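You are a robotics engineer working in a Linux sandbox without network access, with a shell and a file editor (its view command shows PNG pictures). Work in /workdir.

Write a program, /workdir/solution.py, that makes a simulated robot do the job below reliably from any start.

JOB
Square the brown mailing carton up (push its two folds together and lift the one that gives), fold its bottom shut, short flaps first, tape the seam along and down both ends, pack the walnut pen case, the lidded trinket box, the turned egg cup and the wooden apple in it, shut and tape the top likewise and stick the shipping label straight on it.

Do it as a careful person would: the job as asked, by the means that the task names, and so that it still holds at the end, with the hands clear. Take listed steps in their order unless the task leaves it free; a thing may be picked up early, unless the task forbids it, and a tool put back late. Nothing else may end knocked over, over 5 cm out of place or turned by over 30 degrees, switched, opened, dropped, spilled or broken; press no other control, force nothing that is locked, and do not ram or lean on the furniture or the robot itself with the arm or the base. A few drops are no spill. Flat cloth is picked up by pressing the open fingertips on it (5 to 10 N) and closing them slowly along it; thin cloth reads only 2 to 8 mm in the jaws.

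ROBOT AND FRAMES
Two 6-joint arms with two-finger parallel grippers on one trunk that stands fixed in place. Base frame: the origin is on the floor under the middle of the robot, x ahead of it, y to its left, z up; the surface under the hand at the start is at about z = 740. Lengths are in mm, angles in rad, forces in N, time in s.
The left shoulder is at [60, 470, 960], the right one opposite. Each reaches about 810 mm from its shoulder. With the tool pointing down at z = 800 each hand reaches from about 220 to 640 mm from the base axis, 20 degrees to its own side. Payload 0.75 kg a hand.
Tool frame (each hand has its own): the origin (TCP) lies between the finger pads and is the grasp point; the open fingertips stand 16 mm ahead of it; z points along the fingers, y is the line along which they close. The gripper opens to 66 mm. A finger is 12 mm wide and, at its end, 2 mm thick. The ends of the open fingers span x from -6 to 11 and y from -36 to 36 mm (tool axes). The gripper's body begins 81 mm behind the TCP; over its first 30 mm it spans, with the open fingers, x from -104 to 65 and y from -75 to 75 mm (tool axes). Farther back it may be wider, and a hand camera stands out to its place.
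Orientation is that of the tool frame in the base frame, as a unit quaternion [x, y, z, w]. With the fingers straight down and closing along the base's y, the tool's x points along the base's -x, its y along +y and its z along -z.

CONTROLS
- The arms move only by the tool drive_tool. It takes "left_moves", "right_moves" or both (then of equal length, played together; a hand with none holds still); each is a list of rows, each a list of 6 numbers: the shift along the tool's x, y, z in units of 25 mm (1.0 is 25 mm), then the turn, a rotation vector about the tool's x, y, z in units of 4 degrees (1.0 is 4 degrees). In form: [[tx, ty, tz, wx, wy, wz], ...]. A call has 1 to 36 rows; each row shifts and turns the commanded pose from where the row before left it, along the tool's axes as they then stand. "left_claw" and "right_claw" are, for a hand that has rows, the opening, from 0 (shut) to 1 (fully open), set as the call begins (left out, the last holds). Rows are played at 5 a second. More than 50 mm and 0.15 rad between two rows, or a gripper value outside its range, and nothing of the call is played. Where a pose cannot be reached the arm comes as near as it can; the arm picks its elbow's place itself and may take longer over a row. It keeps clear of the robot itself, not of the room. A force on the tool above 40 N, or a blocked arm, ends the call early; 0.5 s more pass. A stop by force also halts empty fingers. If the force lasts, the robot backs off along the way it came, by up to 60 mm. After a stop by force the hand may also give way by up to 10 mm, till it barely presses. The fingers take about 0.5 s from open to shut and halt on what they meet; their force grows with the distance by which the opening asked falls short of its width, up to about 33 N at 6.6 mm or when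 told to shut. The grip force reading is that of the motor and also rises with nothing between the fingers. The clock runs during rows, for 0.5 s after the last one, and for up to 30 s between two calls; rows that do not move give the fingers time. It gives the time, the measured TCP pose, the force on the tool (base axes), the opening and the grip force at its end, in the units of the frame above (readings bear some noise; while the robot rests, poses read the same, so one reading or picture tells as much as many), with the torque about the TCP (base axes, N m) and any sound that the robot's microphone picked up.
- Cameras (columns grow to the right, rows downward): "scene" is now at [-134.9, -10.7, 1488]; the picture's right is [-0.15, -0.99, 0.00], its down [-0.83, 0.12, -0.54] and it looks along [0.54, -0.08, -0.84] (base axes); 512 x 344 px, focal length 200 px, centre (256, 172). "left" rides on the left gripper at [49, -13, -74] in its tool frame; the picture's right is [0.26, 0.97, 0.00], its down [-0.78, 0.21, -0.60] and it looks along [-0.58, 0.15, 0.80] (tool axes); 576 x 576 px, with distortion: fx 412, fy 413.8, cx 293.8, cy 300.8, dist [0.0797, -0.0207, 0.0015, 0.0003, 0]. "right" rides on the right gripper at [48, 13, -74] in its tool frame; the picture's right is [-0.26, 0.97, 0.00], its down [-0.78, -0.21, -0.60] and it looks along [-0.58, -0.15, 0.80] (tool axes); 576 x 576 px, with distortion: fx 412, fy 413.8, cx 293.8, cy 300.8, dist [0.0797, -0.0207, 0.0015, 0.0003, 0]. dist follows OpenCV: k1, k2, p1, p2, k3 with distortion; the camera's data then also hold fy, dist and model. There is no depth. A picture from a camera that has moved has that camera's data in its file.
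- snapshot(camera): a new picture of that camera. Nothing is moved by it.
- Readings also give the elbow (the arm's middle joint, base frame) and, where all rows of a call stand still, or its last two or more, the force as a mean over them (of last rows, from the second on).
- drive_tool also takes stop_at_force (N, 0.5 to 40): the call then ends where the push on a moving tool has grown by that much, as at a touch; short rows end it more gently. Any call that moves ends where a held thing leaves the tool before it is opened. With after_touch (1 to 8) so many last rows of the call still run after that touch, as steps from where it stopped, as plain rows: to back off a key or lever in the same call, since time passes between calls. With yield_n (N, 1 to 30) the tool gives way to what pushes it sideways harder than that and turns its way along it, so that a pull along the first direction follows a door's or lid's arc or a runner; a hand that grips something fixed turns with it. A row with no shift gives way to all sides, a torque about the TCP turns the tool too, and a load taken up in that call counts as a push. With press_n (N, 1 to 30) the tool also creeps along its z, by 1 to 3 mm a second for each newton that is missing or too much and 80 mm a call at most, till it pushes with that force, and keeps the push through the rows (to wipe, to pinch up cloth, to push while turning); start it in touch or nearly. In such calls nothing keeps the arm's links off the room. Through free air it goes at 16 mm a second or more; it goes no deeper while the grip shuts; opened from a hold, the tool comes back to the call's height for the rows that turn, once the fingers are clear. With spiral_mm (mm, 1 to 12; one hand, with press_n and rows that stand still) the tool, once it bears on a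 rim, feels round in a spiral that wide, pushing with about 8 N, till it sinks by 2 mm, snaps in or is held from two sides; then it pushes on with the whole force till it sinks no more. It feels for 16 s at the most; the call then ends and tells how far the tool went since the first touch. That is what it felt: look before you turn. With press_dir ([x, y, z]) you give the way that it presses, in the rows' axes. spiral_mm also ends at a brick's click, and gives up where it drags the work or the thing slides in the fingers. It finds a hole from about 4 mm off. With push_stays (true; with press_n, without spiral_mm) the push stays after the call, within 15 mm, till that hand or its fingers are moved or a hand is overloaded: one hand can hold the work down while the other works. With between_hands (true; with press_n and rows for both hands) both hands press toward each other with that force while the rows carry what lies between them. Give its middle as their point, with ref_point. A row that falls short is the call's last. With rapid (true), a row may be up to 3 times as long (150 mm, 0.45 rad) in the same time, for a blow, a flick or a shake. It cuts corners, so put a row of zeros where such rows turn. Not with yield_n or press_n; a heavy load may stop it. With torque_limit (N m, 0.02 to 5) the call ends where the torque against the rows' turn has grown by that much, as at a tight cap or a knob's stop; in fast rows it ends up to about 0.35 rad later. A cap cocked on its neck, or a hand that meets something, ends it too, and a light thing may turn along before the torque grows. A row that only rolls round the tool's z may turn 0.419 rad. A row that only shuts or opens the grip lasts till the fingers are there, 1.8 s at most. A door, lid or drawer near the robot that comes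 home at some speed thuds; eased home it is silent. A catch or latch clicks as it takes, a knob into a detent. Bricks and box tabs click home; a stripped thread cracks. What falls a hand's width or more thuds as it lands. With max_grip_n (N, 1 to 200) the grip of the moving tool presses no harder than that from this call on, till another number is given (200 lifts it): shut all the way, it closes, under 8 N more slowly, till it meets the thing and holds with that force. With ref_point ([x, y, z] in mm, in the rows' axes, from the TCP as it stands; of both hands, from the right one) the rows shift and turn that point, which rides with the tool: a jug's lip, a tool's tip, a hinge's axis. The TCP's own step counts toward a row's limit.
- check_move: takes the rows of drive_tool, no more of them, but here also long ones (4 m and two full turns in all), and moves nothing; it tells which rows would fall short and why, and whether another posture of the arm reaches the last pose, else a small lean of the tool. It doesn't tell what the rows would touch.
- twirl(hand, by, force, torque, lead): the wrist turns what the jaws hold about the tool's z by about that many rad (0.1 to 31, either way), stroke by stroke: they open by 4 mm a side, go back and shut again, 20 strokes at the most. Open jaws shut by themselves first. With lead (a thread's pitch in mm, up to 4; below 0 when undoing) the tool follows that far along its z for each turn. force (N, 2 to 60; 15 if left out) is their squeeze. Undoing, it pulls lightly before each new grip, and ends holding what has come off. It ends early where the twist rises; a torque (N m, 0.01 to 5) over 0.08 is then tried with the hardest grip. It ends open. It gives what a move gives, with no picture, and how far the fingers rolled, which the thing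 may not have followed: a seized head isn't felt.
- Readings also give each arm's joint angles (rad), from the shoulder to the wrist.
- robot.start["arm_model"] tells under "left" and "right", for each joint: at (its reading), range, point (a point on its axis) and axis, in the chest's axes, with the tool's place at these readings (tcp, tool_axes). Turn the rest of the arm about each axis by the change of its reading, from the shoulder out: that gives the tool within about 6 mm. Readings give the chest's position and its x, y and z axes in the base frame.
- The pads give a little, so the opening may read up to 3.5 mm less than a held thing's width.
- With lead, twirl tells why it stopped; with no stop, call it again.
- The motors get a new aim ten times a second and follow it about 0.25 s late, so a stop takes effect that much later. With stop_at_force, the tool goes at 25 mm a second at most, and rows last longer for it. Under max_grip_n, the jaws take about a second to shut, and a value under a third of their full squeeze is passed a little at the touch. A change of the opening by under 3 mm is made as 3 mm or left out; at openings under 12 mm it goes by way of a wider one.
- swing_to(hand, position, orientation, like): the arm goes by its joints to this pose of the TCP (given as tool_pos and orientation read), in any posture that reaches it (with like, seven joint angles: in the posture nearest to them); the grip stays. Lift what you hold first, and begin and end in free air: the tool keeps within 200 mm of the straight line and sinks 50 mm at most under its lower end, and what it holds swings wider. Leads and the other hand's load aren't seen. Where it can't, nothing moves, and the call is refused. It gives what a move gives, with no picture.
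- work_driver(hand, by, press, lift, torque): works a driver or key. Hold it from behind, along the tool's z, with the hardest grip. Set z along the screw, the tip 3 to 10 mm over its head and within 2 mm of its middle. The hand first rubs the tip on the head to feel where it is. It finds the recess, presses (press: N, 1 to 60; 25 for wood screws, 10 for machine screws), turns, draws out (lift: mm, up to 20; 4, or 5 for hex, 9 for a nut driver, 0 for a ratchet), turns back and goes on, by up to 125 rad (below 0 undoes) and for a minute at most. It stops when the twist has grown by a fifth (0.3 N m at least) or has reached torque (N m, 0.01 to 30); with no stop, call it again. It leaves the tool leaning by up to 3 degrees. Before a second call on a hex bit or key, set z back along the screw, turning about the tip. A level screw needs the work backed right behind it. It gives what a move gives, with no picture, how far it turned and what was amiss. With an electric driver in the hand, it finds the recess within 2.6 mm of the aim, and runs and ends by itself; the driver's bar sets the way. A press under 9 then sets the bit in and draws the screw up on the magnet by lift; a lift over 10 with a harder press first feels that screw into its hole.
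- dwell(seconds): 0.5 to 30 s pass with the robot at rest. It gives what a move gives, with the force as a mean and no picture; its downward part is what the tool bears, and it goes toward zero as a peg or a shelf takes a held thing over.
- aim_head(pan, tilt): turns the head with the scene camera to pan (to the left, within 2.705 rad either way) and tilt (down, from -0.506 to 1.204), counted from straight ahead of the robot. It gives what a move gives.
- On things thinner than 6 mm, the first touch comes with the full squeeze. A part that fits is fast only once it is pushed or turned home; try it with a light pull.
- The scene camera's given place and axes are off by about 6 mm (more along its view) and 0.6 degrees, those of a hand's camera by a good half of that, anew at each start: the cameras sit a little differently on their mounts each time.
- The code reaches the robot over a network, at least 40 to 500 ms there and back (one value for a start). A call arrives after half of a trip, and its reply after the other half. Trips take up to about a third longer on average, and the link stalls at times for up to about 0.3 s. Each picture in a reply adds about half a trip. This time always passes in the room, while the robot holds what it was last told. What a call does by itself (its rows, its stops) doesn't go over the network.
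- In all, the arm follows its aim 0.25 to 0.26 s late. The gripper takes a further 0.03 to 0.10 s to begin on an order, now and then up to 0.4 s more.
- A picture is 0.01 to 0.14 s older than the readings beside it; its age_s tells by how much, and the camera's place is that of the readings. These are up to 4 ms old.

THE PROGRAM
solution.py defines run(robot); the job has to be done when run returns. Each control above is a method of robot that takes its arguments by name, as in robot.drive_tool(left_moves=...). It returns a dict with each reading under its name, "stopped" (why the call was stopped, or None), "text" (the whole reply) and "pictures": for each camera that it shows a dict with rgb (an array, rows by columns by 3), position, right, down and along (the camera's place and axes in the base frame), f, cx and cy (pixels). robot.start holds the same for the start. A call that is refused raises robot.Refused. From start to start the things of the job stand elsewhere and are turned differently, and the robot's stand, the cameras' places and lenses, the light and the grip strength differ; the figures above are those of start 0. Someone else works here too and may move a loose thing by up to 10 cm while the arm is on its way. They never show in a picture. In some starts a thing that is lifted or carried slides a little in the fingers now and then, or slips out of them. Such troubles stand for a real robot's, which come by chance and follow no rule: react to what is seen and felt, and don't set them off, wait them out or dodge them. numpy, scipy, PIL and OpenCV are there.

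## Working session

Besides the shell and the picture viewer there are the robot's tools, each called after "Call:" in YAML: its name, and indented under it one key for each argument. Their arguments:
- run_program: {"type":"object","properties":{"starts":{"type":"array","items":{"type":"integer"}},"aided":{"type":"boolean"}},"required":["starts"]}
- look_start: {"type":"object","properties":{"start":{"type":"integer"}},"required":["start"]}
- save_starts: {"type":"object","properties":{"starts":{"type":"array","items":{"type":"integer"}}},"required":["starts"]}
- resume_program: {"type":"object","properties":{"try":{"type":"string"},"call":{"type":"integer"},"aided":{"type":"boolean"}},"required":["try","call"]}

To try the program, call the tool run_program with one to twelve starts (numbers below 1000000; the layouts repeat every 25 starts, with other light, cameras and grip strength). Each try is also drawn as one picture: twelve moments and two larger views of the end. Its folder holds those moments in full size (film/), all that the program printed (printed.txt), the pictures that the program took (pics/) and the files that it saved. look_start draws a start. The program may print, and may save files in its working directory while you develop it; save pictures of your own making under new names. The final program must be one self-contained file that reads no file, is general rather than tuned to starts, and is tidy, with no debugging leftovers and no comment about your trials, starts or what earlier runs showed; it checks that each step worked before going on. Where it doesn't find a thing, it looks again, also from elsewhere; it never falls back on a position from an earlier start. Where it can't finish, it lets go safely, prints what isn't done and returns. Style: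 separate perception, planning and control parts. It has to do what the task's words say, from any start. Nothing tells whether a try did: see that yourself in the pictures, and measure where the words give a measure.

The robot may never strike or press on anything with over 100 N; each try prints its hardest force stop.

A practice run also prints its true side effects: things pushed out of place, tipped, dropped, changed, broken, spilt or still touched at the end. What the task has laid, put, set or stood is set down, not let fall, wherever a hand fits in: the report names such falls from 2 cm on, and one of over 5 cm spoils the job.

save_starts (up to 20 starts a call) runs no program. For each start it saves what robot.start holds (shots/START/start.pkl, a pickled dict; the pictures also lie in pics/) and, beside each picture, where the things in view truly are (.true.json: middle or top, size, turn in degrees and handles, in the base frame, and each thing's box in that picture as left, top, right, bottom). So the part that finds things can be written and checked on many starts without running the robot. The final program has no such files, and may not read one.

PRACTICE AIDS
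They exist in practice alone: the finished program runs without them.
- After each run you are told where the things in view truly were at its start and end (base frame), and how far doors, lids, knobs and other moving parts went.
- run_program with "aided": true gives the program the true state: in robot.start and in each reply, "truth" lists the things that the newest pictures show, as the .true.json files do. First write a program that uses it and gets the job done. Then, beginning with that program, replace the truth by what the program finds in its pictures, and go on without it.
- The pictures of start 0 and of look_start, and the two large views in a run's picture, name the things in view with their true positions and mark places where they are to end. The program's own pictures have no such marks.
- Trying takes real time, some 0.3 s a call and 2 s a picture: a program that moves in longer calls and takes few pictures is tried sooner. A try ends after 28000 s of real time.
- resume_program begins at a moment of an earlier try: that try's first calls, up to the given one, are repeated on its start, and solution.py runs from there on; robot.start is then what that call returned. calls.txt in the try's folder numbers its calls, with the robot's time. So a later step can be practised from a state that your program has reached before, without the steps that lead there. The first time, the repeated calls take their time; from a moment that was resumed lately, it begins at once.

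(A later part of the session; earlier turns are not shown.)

```bash
cd /workdir && cat src/46_planner.py
```

```text
# ======================================================================================
# Planning: the hands' ways for each part of the job
# ======================================================================================


class Planner:
    """Chooses ways for the two arms among the given blocks. Raises Failed where there is none."""

    def __init__(self, left, right, blocks):
        self.left, self.right, self.blocks = left, right, list(blocks)

    def way(self, what, arms, options, gap, parts=(), carried=(), enough=25.0):
        """The best of options (cost, poses, detail) for one of the arms, clear of parts too."""
        room, options = Room(self.blocks + list(parts)), list(options)
        ways = [best_way(arm, options, gap, room, carried, enough) for arm in arms]
        if not any(ways):
            raise Failed(f"there is no room or reach to {what}")
        return max(filter(None, ways), key=lambda way: min(way.room, enough) - way.cost)

    def viewing(self, arms, target, distance, directions, parts):
        """A pose from which a hand's camera sees target, in one of the directions from it."""
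        ways = []
        for arm in arms:
            options = [(k, [looking(arm, target + distance * unit(direction), target, up, 22 * DEG)], None)
                       for k, direction in enumerate(directions) for up in (Z, X, -X, Y, -Y)
                       if abs(unit(direction) @ up) < 0.95]
            ways.append(best_way(arm, options, FULL_GAP, Room(self.blocks + parts), enough=40))
        if not any(ways):
            raise Failed("there is no place to look from")
        return max(filter(None, ways), key=lambda way: min(way.room, 40) - way.cost)

    # ---- the carton

    def sliding(self, start, goal):
        """The open fingertips on the flat carton, from start to goal: on its middle, or to turn it, on its end."""
        x, across = (215, X) if start.apart(goal)[1] > DEG else (SHORT / 2, Y)
        spots = [tip_at(np.array([x, 0, 11]), axes(-Z, sign * across)) for sign in SIGNS]
        options = [(0, [(start @ spot).backed(60), start @ spot, goal @ spot], None) for spot in spots]
        return self.way("slide the carton", [self.right, self.left], options, FULL_GAP)

    def squaring(self, place, lean=2):
        """The ways of the hand that stops the left fold and of the one that lifts the right, from lean
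        on. They cost the more, the longer the lever is on which the soft first joint has to push."""
        stop = [stop_pose(place, lean, 8, 70), stop_pose(place, lean), stop_pose(place, 90), stop_pose(place, 90).backed(170)]
        first = fold_pose(place, lean).shifted(8 * place.R[:, 0])
        lift = ([first.shifted(70 * Z), first] + [fold_pose(place, each) for each in (25, 50, 78) if each > lean]
                + [fold_pose(place, each, 58) for each in (78, 110, 145)])
        ways = []
        for what, arm, poses, gap in (("stop the left fold", self.left, stop, 0),
                                      ("lift the right fold", self.right, lift, FULL_GAP)):
            lever = abs((poses[1].p - arm.shoulder) @ place.R[:, 1])
            ways.append(self.way(what, [arm], [(0.4 * max(lever - 375, 0), poses, None)], gap))
        return ways

    def standing_up(self, carton):
        """A pinch of the lying carton's upper wall that stands it at the place of work."""
        goal = carton.placed(WORK).resting()
        path, options = carry_path(carton, goal, [45, 45, 45, 42, 38, 32, 26, 20, 16]), []
        for sign in SIGNS:
            grip = carton.placed(Pose()).hinge(2) @ Pose([0, 0, -3], axes(-Z, sign * X))
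            poses = (drawn_back(carton.pose @ grip, ((105, 30), (50, 18)), -carton.pose.R[:, 0])
                     + [pose @ grip for pose in path]
                     + drawn_back(goal.pose @ grip, ((50, 10), (105, 25)), goal.pose.R[:, 0]))
            options.append((0, poses, goal))
        return self.way("stand the carton up", [self.right], options, 56)

    def tipping(self, carton):
        """The two hands' ways that clasp the carton's ends and lay it on its side. Their detail is
        the outward direction of the wall at each pose."""
        path, ways = carry_path(carton, carton.placed(TIPPED).resting(), [22] * 9), []
        for arm, end in ((self.left, -1), (self.right, 1)):
            options = []
            for roll, first, last in itertools.product(range(0, 360, 30), *[(0, -14, 14)] * 2):
                tilts = np.interp(np.arange(len(path)), [1, len(path) - 2], [first, last]) * DEG
                toward = rx(roll * DEG) @ Y
                poses = [pose @ tip_at(np.array([end * END, -24, 26]),
                                       axes(np.sin(tilt) * toward - end * np.cos(tilt) * X, toward),
                                       x=3.8 + 4.6 * np.clip(tilt / 0.1, -1, 1))
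                         for pose, tilt in zip(path, tilts)]
                options.append((0.1 * abs(first - last), [poses[0].backed(25)] + poses + [poses[-1].backed(25)],
                                [end * pose.R[:, 0] for pose in path]))
            ways.append(self.way("tip the carton over", [arm], options, 36))
        return ways

    def spreading(self, carton):
        """The ways that push both long flaps out from inside."""
        ways = []
        for arm, k, along in ((self.left, 2, 45), (self.right, 0, -45)):
            options = []
            for most in (42, 35, 28):
                poses = [flap_spread(carton, k, angle, along, most)
                         for angle in np.linspace(carton.flaps[0, k] / DEG + 14, -122, 10)]
                options.append((42 - most, [poses[0].shifted(45 * Z)] + poses, None))
            ways.append(self.way("spread the flaps", [arm], options, 0, carton.blocks(without=[k])))
        return ways

    def raising(self, carton):
        """The pinches that bring the spread long flaps upright again."""
        ways = []
        for arm, k in ((self.left, 2), (self.right, 0)):
            options = []
            for sign, side in itertools.product(SIGNS, (30, 15, 45)):
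                poses = [flap_pinch(carton, k, angle, (50, FLAP - 24), side, sign)
                         for angle in np.linspace(carton.flaps[0, k] / DEG, 10, 9)]
                options.append((0.3 * abs(side - 30), [poses[0].backed(50)] + poses, None))
            ways.append(self.way("raise the flaps", [arm], options, 26, carton.blocks(without=[k])))
        return ways

    def folding_short(self, carton):
        """The strokes that fold both short flaps: the left with shut fingers, the right with one
        of its open ones, so that it ends as a wedge between the flaps."""
        angles, parts = (-25, -10, 10, 30, 50, 70, 92), carton.blocks(without=[1, 3])
        shut, spread = [], []
        for sign, most in itertools.product(SIGNS, (80, 70, 60)):
            stages = zip(angles, (52, 50, 48, 47, 46, 44, 42), np.minimum((80, 80, 75, 58, 46, 42, 42), most))
            shut.append((0.5 * (80 - most), flap_stroke(carton, 3, 22, stages, sign * X), None))
            stages = zip(angles, (58, 58, 58, 59, 60, 62, 63), np.minimum((80, 80, 72, 55, 36, 16, 0), most))
            spread.append((0.5 * (80 - most), flap_stroke(carton, 1, -22, stages, sign * X, sign * 34), None))
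        parts = [part for part in parts if part.size[0] > SHORT + 10]
        return (self.way("fold the near short flap", [self.left], shut, 0, parts),
                self.way("fold the far short flap", [self.right], spread, FULL_GAP, parts))

    def pinching_long(self, carton):
        """The left hand's pinch on the end of its long flap, which folds that over the short ones."""
        options = []
        for side, sign in itertools.product((90, 70, 100), SIGNS):
            spot = ry(side * DEG) @ [0, 0, -26] + [LONG / 2 - 2.5, 0, FLAP - 14 * (side / 90) ** 2]
            poses = [flap_pinch(carton, 2, angle, spot[::2], side, sign)
                     for angle in [*np.linspace(carton.flaps[0, 2] / DEG, 62, 9), 40]]
            options.append((0.15 * abs(90 - side), [poses[0].backed(45)] + poses + [poses[-1].backed(45)], None))
        return self.way("pinch the long flap", [self.left], options, 24)

    def pushing_long(self, carton):
        """The right hand's stroke that folds the other long flap."""
        angles = np.linspace(min(carton.flaps[0, 0] / DEG, 30) - 16, 92, 9)
        stages = list(zip(angles, np.linspace(56, 52, 9), np.clip(85 - angles, 10, 36)))
        return self.way("fold the long flap", [self.right],
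                        [(0, flap_stroke(carton, 0, -55, stages, sign * Y), None) for sign in SIGNS], 24)

    def pressing_long(self, carton):
        """The left hand's stroke that presses its half folded long flap home."""
        angles = np.linspace(15, 91, 7)
        stages = list(zip(angles, [54] * 7, np.clip(85 - angles, 5, 45)))
        return self.way("press the long flap", [self.left],
                        [(0, flap_stroke(carton, 2, 60, stages, sign * X), None) for sign in SIGNS], 0)

    def holding_shut(self, carton):
        """The left hand's way down on both long flaps, a finger on each."""
        R = carton.pose.R @ ry(-15 * DEG) @ axes(-Z, -X)
        return self.way("hold the flaps down", [self.left],
                        [(0, [tip_at(carton.pose([-72, 0, LID + z]), R) for z in (68, 39, 27, 14, 0)], None)], FULL_GAP)

    def holding_aside(self, carton):
        """The left hand's way down on its long flap, out of the gun's path."""
        pose = tip_at(carton.pose([-60, 58, LID]), carton.pose.R @ rx(-35 * DEG) @ axes(-Z, -Y), x=-0.8)
        return self.way("hold the carton", [self.left], [(0, [pose.shifted(25 * Z), pose], None)], 40)

    # ---- tape and label

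    def taking_gun(self, pose, grip=GUN_GRIP):
        """The way that lifts the gun. Its detail is the gun's pose once the fingers have shut,
        which turns it a little where the wrist can't roll to suit it."""
        options = []
        for swerve, pull, twist in itertools.product((0, 30, 60, 90), (0, 30, 60), (0, 4, -4, 8, -8, 12, -12)):
            held = pose.turned(Z * twist * DEG, pose(grip.p))
            poses = [(held @ grip).backed(110)] + [each @ grip for each in gun_lift(held, pull, swerve)]
            options.append((0.1 * (pull + swerve) + abs(twist), poses, held))
        return self.way("take the tape gun", [self.right], options, 50, enough=15)

    def taping(self, carton, grip=GUN_GRIP):
        """The gun's way over the carton. Its detail is the handle's rise on the near wall."""
        out = END + ROLLER_RADIUS
        over = [(out + 15, 0, 100), (out, -6, 138), (out, 25, 138), (out, 50, 120), (85, 64, 90), (85, 64, 70), (85, 64, 50),
                (-90, 64, 50)]
        options = [(0.3 * rise, [roller_pose(carton, *stage) @ grip for stage in
                                 over + [(-out, 45, rise), (-out, -4, rise), (-out, -4, 62), (-out - 50, 10, 62)]], rise)
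                   for rise in (20, 28, 36)]
        return self.way("tape the seam", [self.right], options, GUN.width, carried=GUN.blocks_at(grip.inverse()))

    def labelling(self, pose, carton):
        """The ways that take the label and bring it down, and that of the hand that presses it.
        Their detail is the label's pose on the carton."""
        plans = []
        for (arm, other), sign, side in itertools.product(((self.left, self.right), (self.right, self.left)),
                                                          SIGNS, (0, 15, -15, 30, -30, 45, -45, 60, -60)):
            pinch = label_pinch(pose, side, sign)
            takes = [(0.2 * (70 - back), [pinch.backed(back), pinch, pinch.shifted(pose.R @ [-8, 0, 20]),
                                          pinch.shifted(100 * Z).backed(back - 20)], None) for back in (70, 40)]
            take = best_way(arm, takes, 30, Room(self.blocks + carton.blocks()), enough=15)
            for heading, flap in itertools.product((0, np.pi), SIGNS) if take else ():
                goal = carton.pose @ Pose([0, 33 * flap, LID], rz(heading))
                descent = label_descent(goal, side, sign)
                lay = best_way(arm, [(0, [descent[0].shifted(25 * Z)] + descent + [descent[-1].backed(90)], goal)],
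                               8, Room(self.blocks))
                presses = [(0, [goal @ tip_at(np.array([x, 0, z]), ry(15 * DEG) @ axes(-Z, turned * X))
                                for x, z in ((38, 30), (38, 0), (-40, 0))], goal) for turned in SIGNS]
                press = best_way(other, presses, 30, Room(self.blocks))
                if lay and press and ball_gap(lay.balls[-2], press.balls[1]) > 5:
                    ways = take, lay, press
                    merit = sum(min(way.room, 15) - way.cost - 4 * (way.start[4] < 0) for way in ways)
                    plans.append((merit - 0.15 * abs(side) + flap, ways))
        if not plans:
            raise Failed("there is no room or reach to move the label")
        return max(plans, key=lambda plan: plan[0])[1]

    # ---- the items

    def takes(self, thing, pose, room, tilts):
        """(the tool's pose on the item, way) for the ways to take it, cheapest first. A way's detail
        is the item's pose."""
        for (cost, grip), arm in itertools.product(grips(thing, tilts), (self.right, self.left)):
            options = ((cost, [(each @ grip).backed(105), each @ grip, (each @ grip).shifted(45 * Z)], each)
                       for each in alike(pose, thing.symmetry) if arm.may_reach(pose.p))
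            take = best_way(arm, options, min(thing.width + 18, FULL_GAP), room, enough=12)
            if take:
                yield grip, take

    def putting(self, arm, thing, grip, goals, parts, rise=20):
        """The way that sets an item, held by grip, at the best of goals (cost, pose), or None."""
        options = ((cost, [(each @ grip).shifted(35 * Z).backed(rise), (each @ grip).shifted(35 * Z),
                           each @ grip, (each @ grip).backed(rise + 45)], each)
                   for cost, goal in goals if arm.may_reach(goal.p) for each in alike(goal, thing.symmetry))
        return best_way(arm, options, thing.width + 8, Room(self.blocks + parts), enough=12)

    def moving(self, thing, pose, goals, parts, tilts, rise=20):
        """The ways that take an item at pose and set it at the best of goals (cost, pose), or None."""
        best, top = None, -np.inf
        for grip, take in self.takes(thing, pose, Room(self.blocks + parts), tilts) if goals else ():
            if 24 - take.cost - goals[0][0] <= top:
                break
            put = self.putting(take.arm, thing, grip, goals, parts, rise)
            if put and put.start[4] * take.start[4] > 0:
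                score = min(take.room, 12) + min(put.room, 12) - take.cost - put.cost
                if score > top:
                    best, top = (take, put), score
        return best

    def raking(self, thing, pose, parts):
        """A list with the way, if there is one, of shut fingers that hook behind one end of a long item
        and swing it nearer. Its detail holds the item's poses on the way."""

        def remote(pose):    # how far the wrist has to go to grip it
            return min(np.linalg.norm(pose(170 * end * X) - self.right.shoulder) for end in SIGNS)

        room, options = Room(self.blocks + parts), []
        for each, end, angle in itertools.product(alike(pose, np.pi), SIGNS, (55, 40, 25)):
            track = [each.turned(-end * a * DEG * Z, each(-60 * end * X)) for a in np.linspace(0, angle, 5)]
            gain = remote(each) - remote(track[-1])
            if gain > angle and room.clearance(dots(np.concatenate([on(thing.skin) for on in track[1:]]))) > 4:
                for tilt, skew, sign in itertools.product((15, 25, 35, 45, 52), (0, 25, -25), SIGNS):
                    hook = edge_at(np.array([52 * end, 20, 26]), rz(skew * DEG) @ rx(tilt * DEG) @ axes(-Z, sign * Y), 16, -sign)
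                    behind = hook.shifted(8 * Y)
                    poses = [(each @ behind).shifted(55 * Z), each @ behind, *[on @ hook for on in track[1:]],
                             (track[-1] @ behind).shifted(55 * Z)]
                    options.append((0.5 * tilt + 0.1 * abs(skew) - 0.1 * gain, poses, track))
        return list(filter(None, [best_way(self.right, options, 0, room, enough=15)]))

    def packs_from(self, name, pose, rakes=1):
        """Whether an item at pose can be packed once the carton stands open, or at least be moved by the right hand."""
        thing, carton = THINGS[name], open_carton().folded(1.2 * SPREAD)
        parts = carton.blocks()
        return (any(take.arm is self.right and take.room > 8
                    for _, take in self.takes(thing, pose, Room(self.blocks + parts), ALL_GRIPS))
                or bool(self.moving(thing, pose, slot(carton, name), parts, UPRIGHT_GRIPS, 100))
                or any(way.room > 8 and self.packs_from(name, way.detail[-1], 0)
                       for way in (self.raking(thing, pose, parts) if thing.symmetry and rakes else ())))


# ======================================================================================
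# Planning: the use of the table
# ======================================================================================


def later_ways(planner):
    """The ways and the carton's blocks for all that is done to it once it stands."""
    open_down, open_up = Carton(WORK).resting(), open_carton()
    tipped = open_down.folded(90).placed(TIPPED).resting()
    ways = [*planner.tipping(open_down.folded(90)), planner.standing_up(tipped.over()),
            *planner.spreading(open_up), *planner.raising(open_up.folded(SPREAD)),
            *planner.folding_short(open_up), planner.pinching_long(open_up), planner.taping(open_up)]
    under_flaps = block([-END - 15, -SHORT - 15, 0], [END + 15, SHORT + 15, HEIGHT]).placed(WORK)
    return ways, open_down.blocks() + tipped.blocks() + [under_flaps]


def early_ways(planner, places):
    """The same for sliding the flat carton through places, squaring it at the last and standing it up."""
    place = places[-1]
    slid = place @ Pose([-30, 0, 0])
    ways = [*planner.squaring(place), planner.standing_up(lying_carton(slid, SQUARE))]
    cartons = [lying_carton(each, lean * DEG) for each, lean in ((place, 45), (place, 90), (slid, 115), (slid, 145))]
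    for start, goal in zip(places, places[1:]):
        ways.append(planner.sliding(start, goal))
        cartons += [lying_carton(start.toward(goal, share), FLAT_LEAN) for share in (0.35, 0.7, 1)]
    return ways, [part for carton in cartons for part in carton.blocks()]


def slidings(start):
    """(cost, places) for the ways to shift and turn the flat carton, cheapest first."""
    plans, askew = [], wrap(-87 * DEG - start.yaw)
    for by in {0.0} | {np.clip(askew, -most * DEG, most * DEG) for most in (10, 20, 40) if abs(askew) > 6 * DEG}:
        turning = (6 + 0.1 * abs(by) / DEG) * bool(by)
        plans.append((turning, [start] + [swung(start, by)] * bool(by)))
        for x, y in itertools.product(range(378, 427, 12), range(-215, -105, 15)):
            place = on_table(x, y, start.yaw + by)
            cost = turning + 6 + 0.03 * (start.apart(place)[0] + np.hypot(x - 400, y + 165))
            plans += [(cost, [start, *between, place]) for between in ([[swung(start, by)], [swung(place, -by)]] if by else [[]])]
    return sorted(plans, key=lambda plan: plan[0])


def swept_room(ways, blocks):
    """The room that ways and blocks take up as low down as things stand."""
    balls = np.concatenate([each for way in ways for each in way.balls])
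    return Room(blocks, balls[balls[:, 2] - balls[:, 3] < TABLE + 90])


def intrudes(room, name, pose, margin=12.0):
    return room.clearance(dots(pose(THINGS[name].skin))) < margin


def plan_workplace(left, right, fixtures, table, things, start):
    """Where the flat carton, now at start, is best squared up: the places that it is to be slid to,
    the room that is needed for the job then, and the things that stand in it."""
    bare = Planner(left, right, fixtures + blocks_of(things, ITEMS))
    stuck = ["label"] + [name for name in ITEMS
                         if not any(bare.takes(THINGS[name], things[name], Room(bare.blocks), ALL_GRIPS))]
    best, least = None, np.inf
    for fixed, extra in ((stuck + ["tape gun"], 0), (stuck, 30)):
        planner = Planner(left, right, fixtures + blocks_of({name: things[name] for name in fixed}))
        later = None
        for cost, places in slidings(start):
            if extra + cost >= least:
                break
            try:
                ways, blocks = early_ways(planner, places)
                later = later or later_ways(planner)
            except Failed:
                continue
            if not any(intrudes(Room(blocks), name, things[name], 6) for name in fixed):
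                room = swept_room(ways + later[0], blocks + later[1])
                loose = [name for name in things if name not in fixed and intrudes(room, name, things[name])]
                cost += (extra + 3 * len(loose) + 2 * max(0, 15 - min(way.room for way in ways))
                         + sum(way.cost for way in ways))
                if cost < least and ("tape gun" not in loose or len(free_spots("tape gun", things["tape gun"], table, [room], 4)) > 3):
                    best, least = (places[1:], room, loose), cost
    if best is None:
        raise Failed("there is no place to square the carton up")
    return best


def free_spots(name, pose, table, rooms, count):
    """(cost, pose) for the best places on the table, clear of rooms, where a thing that is now at
    pose could stand. Cheap are those that the right arm, which packs, reaches with ease."""
    thing, shoulder, spots = THINGS[name], Arm("right").shoulder, []
    for x, y in itertools.product(range(240, 660, 20), range(-800, 400, 20)):
        outward = np.array([x, y]) - shoulder[:2]
        cost = np.clip(0.08 * (np.linalg.norm(outward) - 520), 0, 12) + 0.006 * np.hypot(x - pose.p[0], y - pose.p[1])
        yaws = {"pen case": np.arctan2(*outward[::-1]) + np.array([0, 0.5, -0.5, SQUARE]),
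                "tape gun": pose.yaw + np.array([0, 0.2, -0.2] if outward[1] < 150 else [])}
        spots += [(cost + k, on_table(x, y, yaw)) for k, yaw in enumerate(yaws.get(name, [pose.yaw]))]
    rim = cv2.convexHull(np.float32(thing.skin[thing.skin[:, 2] < 1, :2]))[:, 0]
    free = ((cost, spot) for cost, spot in sorted(spots, key=lambda each: each[0])
            if all(cv2.pointPolygonTest(table, tuple(spot([*xy, 0])[:2]), True) > 4 for xy in rim)
            and not any(intrudes(room, name, spot, 22) for room in rooms))
    return list(itertools.islice(free, count))
```

```bash
cd /workdir && cat src/62_handling.py src/66_taping.py
```

```text
# ======================================================================================
# The job: handling the loose things
# ======================================================================================


def grip_on(cell, hand, name, pose):
    """Shuts a hand on a thing that stands at pose, and checks by the fingers' gap that it has it."""
    cell.body.claw(0, hand)
    if not -7 < hand.gap - THINGS[name].width < 4:
        raise Failed(f"the fingers missed the {name}")
    hand.held = (name, hand.aim.inverse() @ pose)
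    del cell.things[name]


def let_go(cell, hand, gap, pose):
    """Opens a hand, which leaves the thing that it held at pose."""
    name = hand.held[0]
    if hand.gap < THINGS[name].width - 12:
        raise Failed(f"the {name} has slipped out")
    cell.body.claw(gap, hand)
    hand.held = hand.load = None
    cell.things[name] = pose


def item_ways(cell, name, goals, tilts, rise=20, without=()):
    carton = cell.carton
    if carton.flaps[0, 0] < -45 * DEG:    # spread flaps give way
        carton = carton.folded(1.2 * SPREAD)
    return cell.planner([name, *without]).moving(THINGS[name], cell.things[name], goals,
                                                 cell.carton_blocks(carton), tilts, rise)


def move_item(cell, name, goals, tilts, rise=20):
    """Sets an item at the best of goals(), which gives (cost, pose) pairs, and returns its pose
    there. None if no hand can do that."""
    body, ready = cell.body, cell.approach(name, lambda: item_ways(cell, name, goals(), tilts, rise))
    if not ready:
        return None
    hand, (take, put) = ready
    body.move({hand: take[1].backed(45)})
    body.settle(hand)
    body.move({hand: take[1]}, 50)
    body.settle(hand)
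    grip_on(cell, hand, name, take.detail)
    body.move({hand: take[2]}, 80)
    put_down(cell, put)
    return put.detail


def put_down(cell, way):
    body, hand = cell.body, cell.begin(way)
    body.move({hand: way[1]}, 80)
    body.settle(hand)
    body.move({hand: way[2].shifted(0.5 * Z)}, 30)
    let_go(cell, hand, way.gap, way.detail)
    body.move({hand: way[3]}, 80)


def rake(cell, name):
    """Swings an item that is too far to be gripped nearer."""
    body = cell.body
    ready = cell.approach(name, lambda: cell.planner([name]).raking(THINGS[name], cell.things[name], cell.carton_blocks()))
    if not ready:
        return
    hand, (way,) = ready
    body.move({hand: way[1]}, 50)
    body.settle(hand)
    body.trace({hand: way[2:-1]}, 14, (6, 8))
    cell.things[name] = way.detail[-1]
    body.move({hand: way[-1]}, 60, pushes={hand: 0 * Z})


def take_gun(cell):
    """Lifts the tape gun with the right hand, and returns the pose in which it lay."""
    body, hand = cell.body, cell.right
    _, (way,) = cell.approach("tape gun", lambda: [cell.planner(["tape gun"]).taking_gun(cell.things["tape gun"])])
    pose = cell.things["tape gun"]
    body.move({hand: way[1].backed(35)})
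    body.settle(hand)
    body.move({hand: way[1]}, 40)
    body.settle(hand)
    grip_on(cell, hand, "tape gun", way.detail)
    hand.load = (5.0, hand.held[1]([25, 0, 29]))
    body.move({hand: way[2:]}, 60)
    return pose


def lay_gun(cell, pose):
    body, hand = cell.body, cell.right
    for look in (True, False):
        way = cell.planner().taking_gun(pose, hand.held[1].inverse())
        cell.go(hand, hand.arm.joints(way[-1], way.start))
        body.settle(hand)
        if not (look and cell.has_slid(hand, 8)):
            break
    body.move({hand: way[-2:1:-1]}, 60)
    hand.load = (2.0, hand.load[1])
    body.move({hand: way[1]}, 40)
    hand.load = None
    body.press({hand: 0 * Z}, 2)
    let_go(cell, hand, way.gap, way.detail)
    body.move({hand: way[0]})


def release(cell, hand):
    """Frees a hand from whatever it was doing: it sets down what it holds, opens and draws back."""
    body = cell.body
    hand.point = np.zeros(3)
    if hand in cell.parked():
        return
    body.press({hand: 0 * Z}, 2)
    if hand.held and hand.gap < THINGS[hand.held[0]].width - 12:
        name, held = hand.held
        cell.things[name] = on_table(*(hand.pose @ held).p[:2], (hand.pose @ held).yaw)
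        hand.held = hand.load = None
    if not hand.held:
        body.claw(max(hand.gap, 24) if hand.gap > 0.5 else 0, hand)
        away = (hand.aim.backed(back).shifted(up * Z) for back, up in ((60, 25), (60, 0), (0, 60), (25, 10)))
        pose = next((pose for pose in away if hand.arm.spare(hand.arm.joints(pose, hand.q)) > 0), hand.aim)
        body.move({hand: pose}, 60)
    elif hand.held[0] == "tape gun":
        lay_gun(cell, cell.gun_home)
    else:
        name, held = hand.held
        spots = spots_for(cell, name, now=hand.aim @ held)
        way = cell.planner().putting(hand.arm, THINGS[name], held.inverse(), spots, cell.carton_blocks())
        if not way:
            raise Failed(f"there is no place to set the {name} down")
        put_down(cell, way)


def gun_room(cell):
    """The room that it takes to lift the gun where it lies."""
    way = cell.planner(["tape gun", *ITEMS]).taking_gun(cell.things["tape gun"])
    return swept_room([way], [part for pose in way[1:] for part in GUN.blocks_at(pose @ GUN_GRIP.inverse())])


def spots_for(cell, name, keep_free=None, count=30, now=None):
    """Free places for a thing that stands on the table, or else is at the pose now."""
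    rooms = [Room(blocks_of(cell.things, [name]) + cell.carton_blocks() + cell.fixtures), keep_free,
             name in ITEMS and gun_room(cell)]
    return free_spots(name, now or cell.things[name], cell.table, list(filter(None, rooms)), count)


def good_spots(cell, name, keep_free):
    """The free places from which an item can be packed later on."""
    planner = cell.planner(ITEMS)
    return [(cost, spot) for cost, spot in spots_for(cell, name, keep_free) if planner.packs_from(name, spot, 0)]


def put_aside(cell, name, keep_free):
    """Moves a thing out of the room that is to be kept free. False if that can't be done now."""
    if name in ITEMS:
        return any(move_item(cell, name, lambda: spots(cell, name, keep_free), ALL_GRIPS) for spots in (good_spots, spots_for))
    for _, spot in spots_for(cell, name, keep_free):
        try:
            cell.planner([name]).taking_gun(spot)
        except Failed:
            continue
        take_gun(cell)
        lay_gun(cell, spot)
        return True
    return False


def clear(cell, keep_free, names):
    """Puts the named things aside, and with them the items that hem them in."""
    names = list(names)
    hemming = [name for name in ITEMS if name in cell.things and name not in names
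               and any(cell.things[name].apart(cell.things[other])[0] < 120 for other in names)]
    while names:
        moved = next((name for name in names + hemming if put_aside(cell, name, keep_free)), None)
        if moved is None:
            raise Failed(f"there is no way to put the {names[0]} aside")
        (names if moved in names else hemming).remove(moved)


def fetch(cell, name, goals, tilts, rise=20):
    """As move_item, but if need be the item is first brought to a handier place, and other items
    are cleared out of its way."""
    thing, shoulder = THINGS[name], cell.right.arm.shoulder

    def handier():
        now = cell.things[name].p
        return [(cost, spot) for cost, spot in spots_for(cell, name, count=400) if np.linalg.norm(spot.p - now) > 30
                and np.linalg.norm(spot.p - shoulder) < max(np.linalg.norm(now - shoulder) - 25, 560)]

    for _ in range(6):
        cell.park()
        cell.track()
        cell.seek([each for each in ITEMS if each in cell.things])
        pose = move_item(cell, name, goals, tilts, rise)
        if pose:
            return pose
        if move_item(cell, name, handier, ALL_GRIPS):
            continue
        ways, passed = item_ways(cell, name, handier(), ALL_GRIPS, without=ITEMS), [cell.things[name]]
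        if not ways and thing.symmetry:
            ways = cell.planner(ITEMS).raking(thing, cell.things[name], cell.carton_blocks())
            passed = ways and ways[0].detail
        if not ways:
            return None
        keep_free = swept_room(ways[:1], [part for each in passed for part in thing.blocks_at(each)])
        others = [each for each in ITEMS if each in cell.things and each != name
                  and intrudes(keep_free, each, cell.things[each])]
        if others:
            clear(cell, keep_free, others)
        elif thing.symmetry:
            rake(cell, name)
    return None


def pack(cell, name):
    """Puts an item in its place in the carton."""
    if not fetch(cell, name, lambda: slot(cell.carton, name), UPRIGHT_GRIPS, 100):
        raise Failed(f"the {name} can't be brought to the carton")
    cell.packed[name] = cell.carton.pose.inverse() @ cell.things.pop(name)


# ======================================================================================
# The job: tape and label
# ======================================================================================


def run_tape(cell):
    """With the gun in the right hand and the left on the flaps: tapes up the far wall, along the
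    seam and down the near wall, and cuts the tape there."""
    body, left, right = cell.body, cell.left, cell.right
    cell.begin(cell.planner().taping(cell.carton))
    body.settle(right, within=2.5)
    carton = cell.track()
    cell.has_slid(right, 3)
    grip = right.held[1].inverse()
    if np.linalg.norm(grip(FINGERTIP * Z) - GUN_GRIP(FINGERTIP * Z)) > 10 or grip.apart(GUN_GRIP)[1] > 32 * DEG:
        raise Failed("the tape gun has slid in the fingers")
    way = cell.planner().taping(carton, grip)
    ahead, across = -carton.pose.R[:, 0], carton.pose.R[:, 1]
    out, top, rise = END + ROLLER_RADIUS, LID + ROLLER_RADIUS, way.detail
    right.point = right.held[1](ROLLER)

    def roller():
        return carton.pose.inverse()(right.pose(right.point))

    def tool(*stage):
        return roller_pose(carton, *stage) @ grip

    def roll(stages, press=None):
        for stage in stages:
            right.lean_in(12, 12, press)
            body.move({right: tool(*stage)}, 60, rows=2)

    body.sounds = ""
    for force in (4.5, 6, 7.5):
        roll([(out + 10, -6, 125), (out + 6, -6, 138), (out + 4, -6, 138)])
        roll([(out, -6, 138)] * 2, force * ahead)
        if roller()[0] < out - 13:
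            raise Failed("the roller doesn't meet the carton")
        roll([(out, z, 138) for z in (4, 14, 25)], force * ahead)
        if "rip" in body.sounds:
            break
        body.move({right: tool(out + 12, 25, 138)}, 40, rows=3, pushes={right: 0 * Z})
    else:
        raise Failed("the tape doesn't catch")
    roll([(out, 38, 128), (out, 48, 120)], 3.5 * ahead)
    sideways = right.push @ across * across
    for k in range(10):
        body.move({right: tool(114, 56 + 2 * k, 115)}, 40, rows=2,
                  pushes={right: (3.5 + 0.4 * k) * ahead + sideways + 2 * Z})
        if roller()[0] < 98:
            break
    else:
        raise Failed("the roller doesn't get over the edge")
    body.move({right: tool(roller()[0], top, 105)}, rows=2, pushes={right: sideways - 4 * Z})
    roll([(85, top, 95), (85, top, 90)], -8 * Z)
    body.press({right: sideways - 8 * Z}, 2)

    body.move({left: left.aim.shifted(30 * Z)}, 40, pushes={left: 0 * Z})
    aside = cell.planner().holding_aside(carton)
    cell.begin(aside)
    body.move({left: aside[1]}, 40)
    body.press({left: -18 * Z}, 4)

    roll([(85, top, 70)] + [(x, top, 50) for x in (85, 65, 35, 0, -35, -65, -90)] + [(-100, top, 40)], -5 * Z)
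    right.push[2] = 0
    roll([(-112, 59, rise + 12), (-out - 1, 53, rise + 5)])
    for _ in range(5):
        if roller()[0] > 4 - out:
            roll([(-out - 3, 52, rise + 5)])
    roll([(-out - 1, 40, rise)])
    roll([(-out, z, rise) for z in (32, 20, 6, -4)], -3.5 * ahead)
    for angle in (38, 46, 55, 62, 68):
        if "snap" not in body.sounds:
            roll([(-out, -4, angle)], -3.5 * ahead)
    body.move({right: way[-1]}, 30, pushes={right: 0 * Z})
    right.point = np.zeros(3)
    body.move({right: way[-1].shifted(60 * Z)}, 50)
    body.press({left: 0 * Z}, 2)
    body.move({left: left.aim.backed(90)})


def check_tape(cell):
    """Looks at the seam and at both ends."""
    cell.park()
    carton = cell.track()
    for end, hand in ((-1, cell.left), (1, cell.right)):
        outward, across = end * carton.pose.R[:, 0], carton.pose.R[:, 1]
        directions = [outward + up * Z + side * across for up in (1.0, 1.5) for side in (0, -0.4, 0.4)]
        cell.begin(cell.planner().viewing([hand.arm], carton.pose([end * (END - 15), 0, LID]), 280, directions,
                                          cell.carton_blocks()))
        view = cell.eyes.view(hand)
        cell.park(hand)
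        for points in ([[end * x, 0, LID] for x in range(5, 100, 10)], [[end * END, 0, z] for z in range(24, 46, 4)]):
            share = taped_share(view, carton, points)
            if share is not None and share < 0.5:
                raise Failed("the tape isn't on all of the seam")


def stick_label(cell):
    """Takes the label off its feeder, lays it along the seam and presses it on."""
    body = cell.body
    cell.park()
    cell.track()
    cell.seek(["label"])
    hand, (take, lay, press) = cell.approach(
        "label", lambda: cell.planner(["label"]).labelling(cell.things["label"], cell.carton))
    body.settle(hand)
    body.move({hand: take[1]}, 40)
    body.settle(hand)
    body.claw(0, hand)
    body.move({hand: take[2]}, 20)
    body.move({hand: take[3]}, 40)
    cell.go(hand, lay.start)
    body.settle(hand)
    body.move({hand: lay[1:-1]}, 20)
    body.settle(hand)

    presser, goal = cell.begin(press), lay.detail
    for x in (38, 10, -15, -40):
        spot = press[1].shifted(goal.R @ [x - 38, 0, 0])
        body.move({presser: spot.shifted(24 * Z)}, 60)
        body.move({presser: spot.shifted(2 * Z)}, 30)
        body.bear_down(presser, 5)
        if x == 38:
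            body.claw(lay.gap, hand)
            body.move({hand: hand.aim.shifted(goal.R @ [-25, 0, 2])}, 15)
            body.move({hand: hand.aim.backed(70)})
            cell.park(hand)
        body.move({presser: spot.shifted(24 * Z)}, 30, pushes={presser: 0 * Z})
    body.move({presser: presser.aim.backed(80)})
    cell.park()
```

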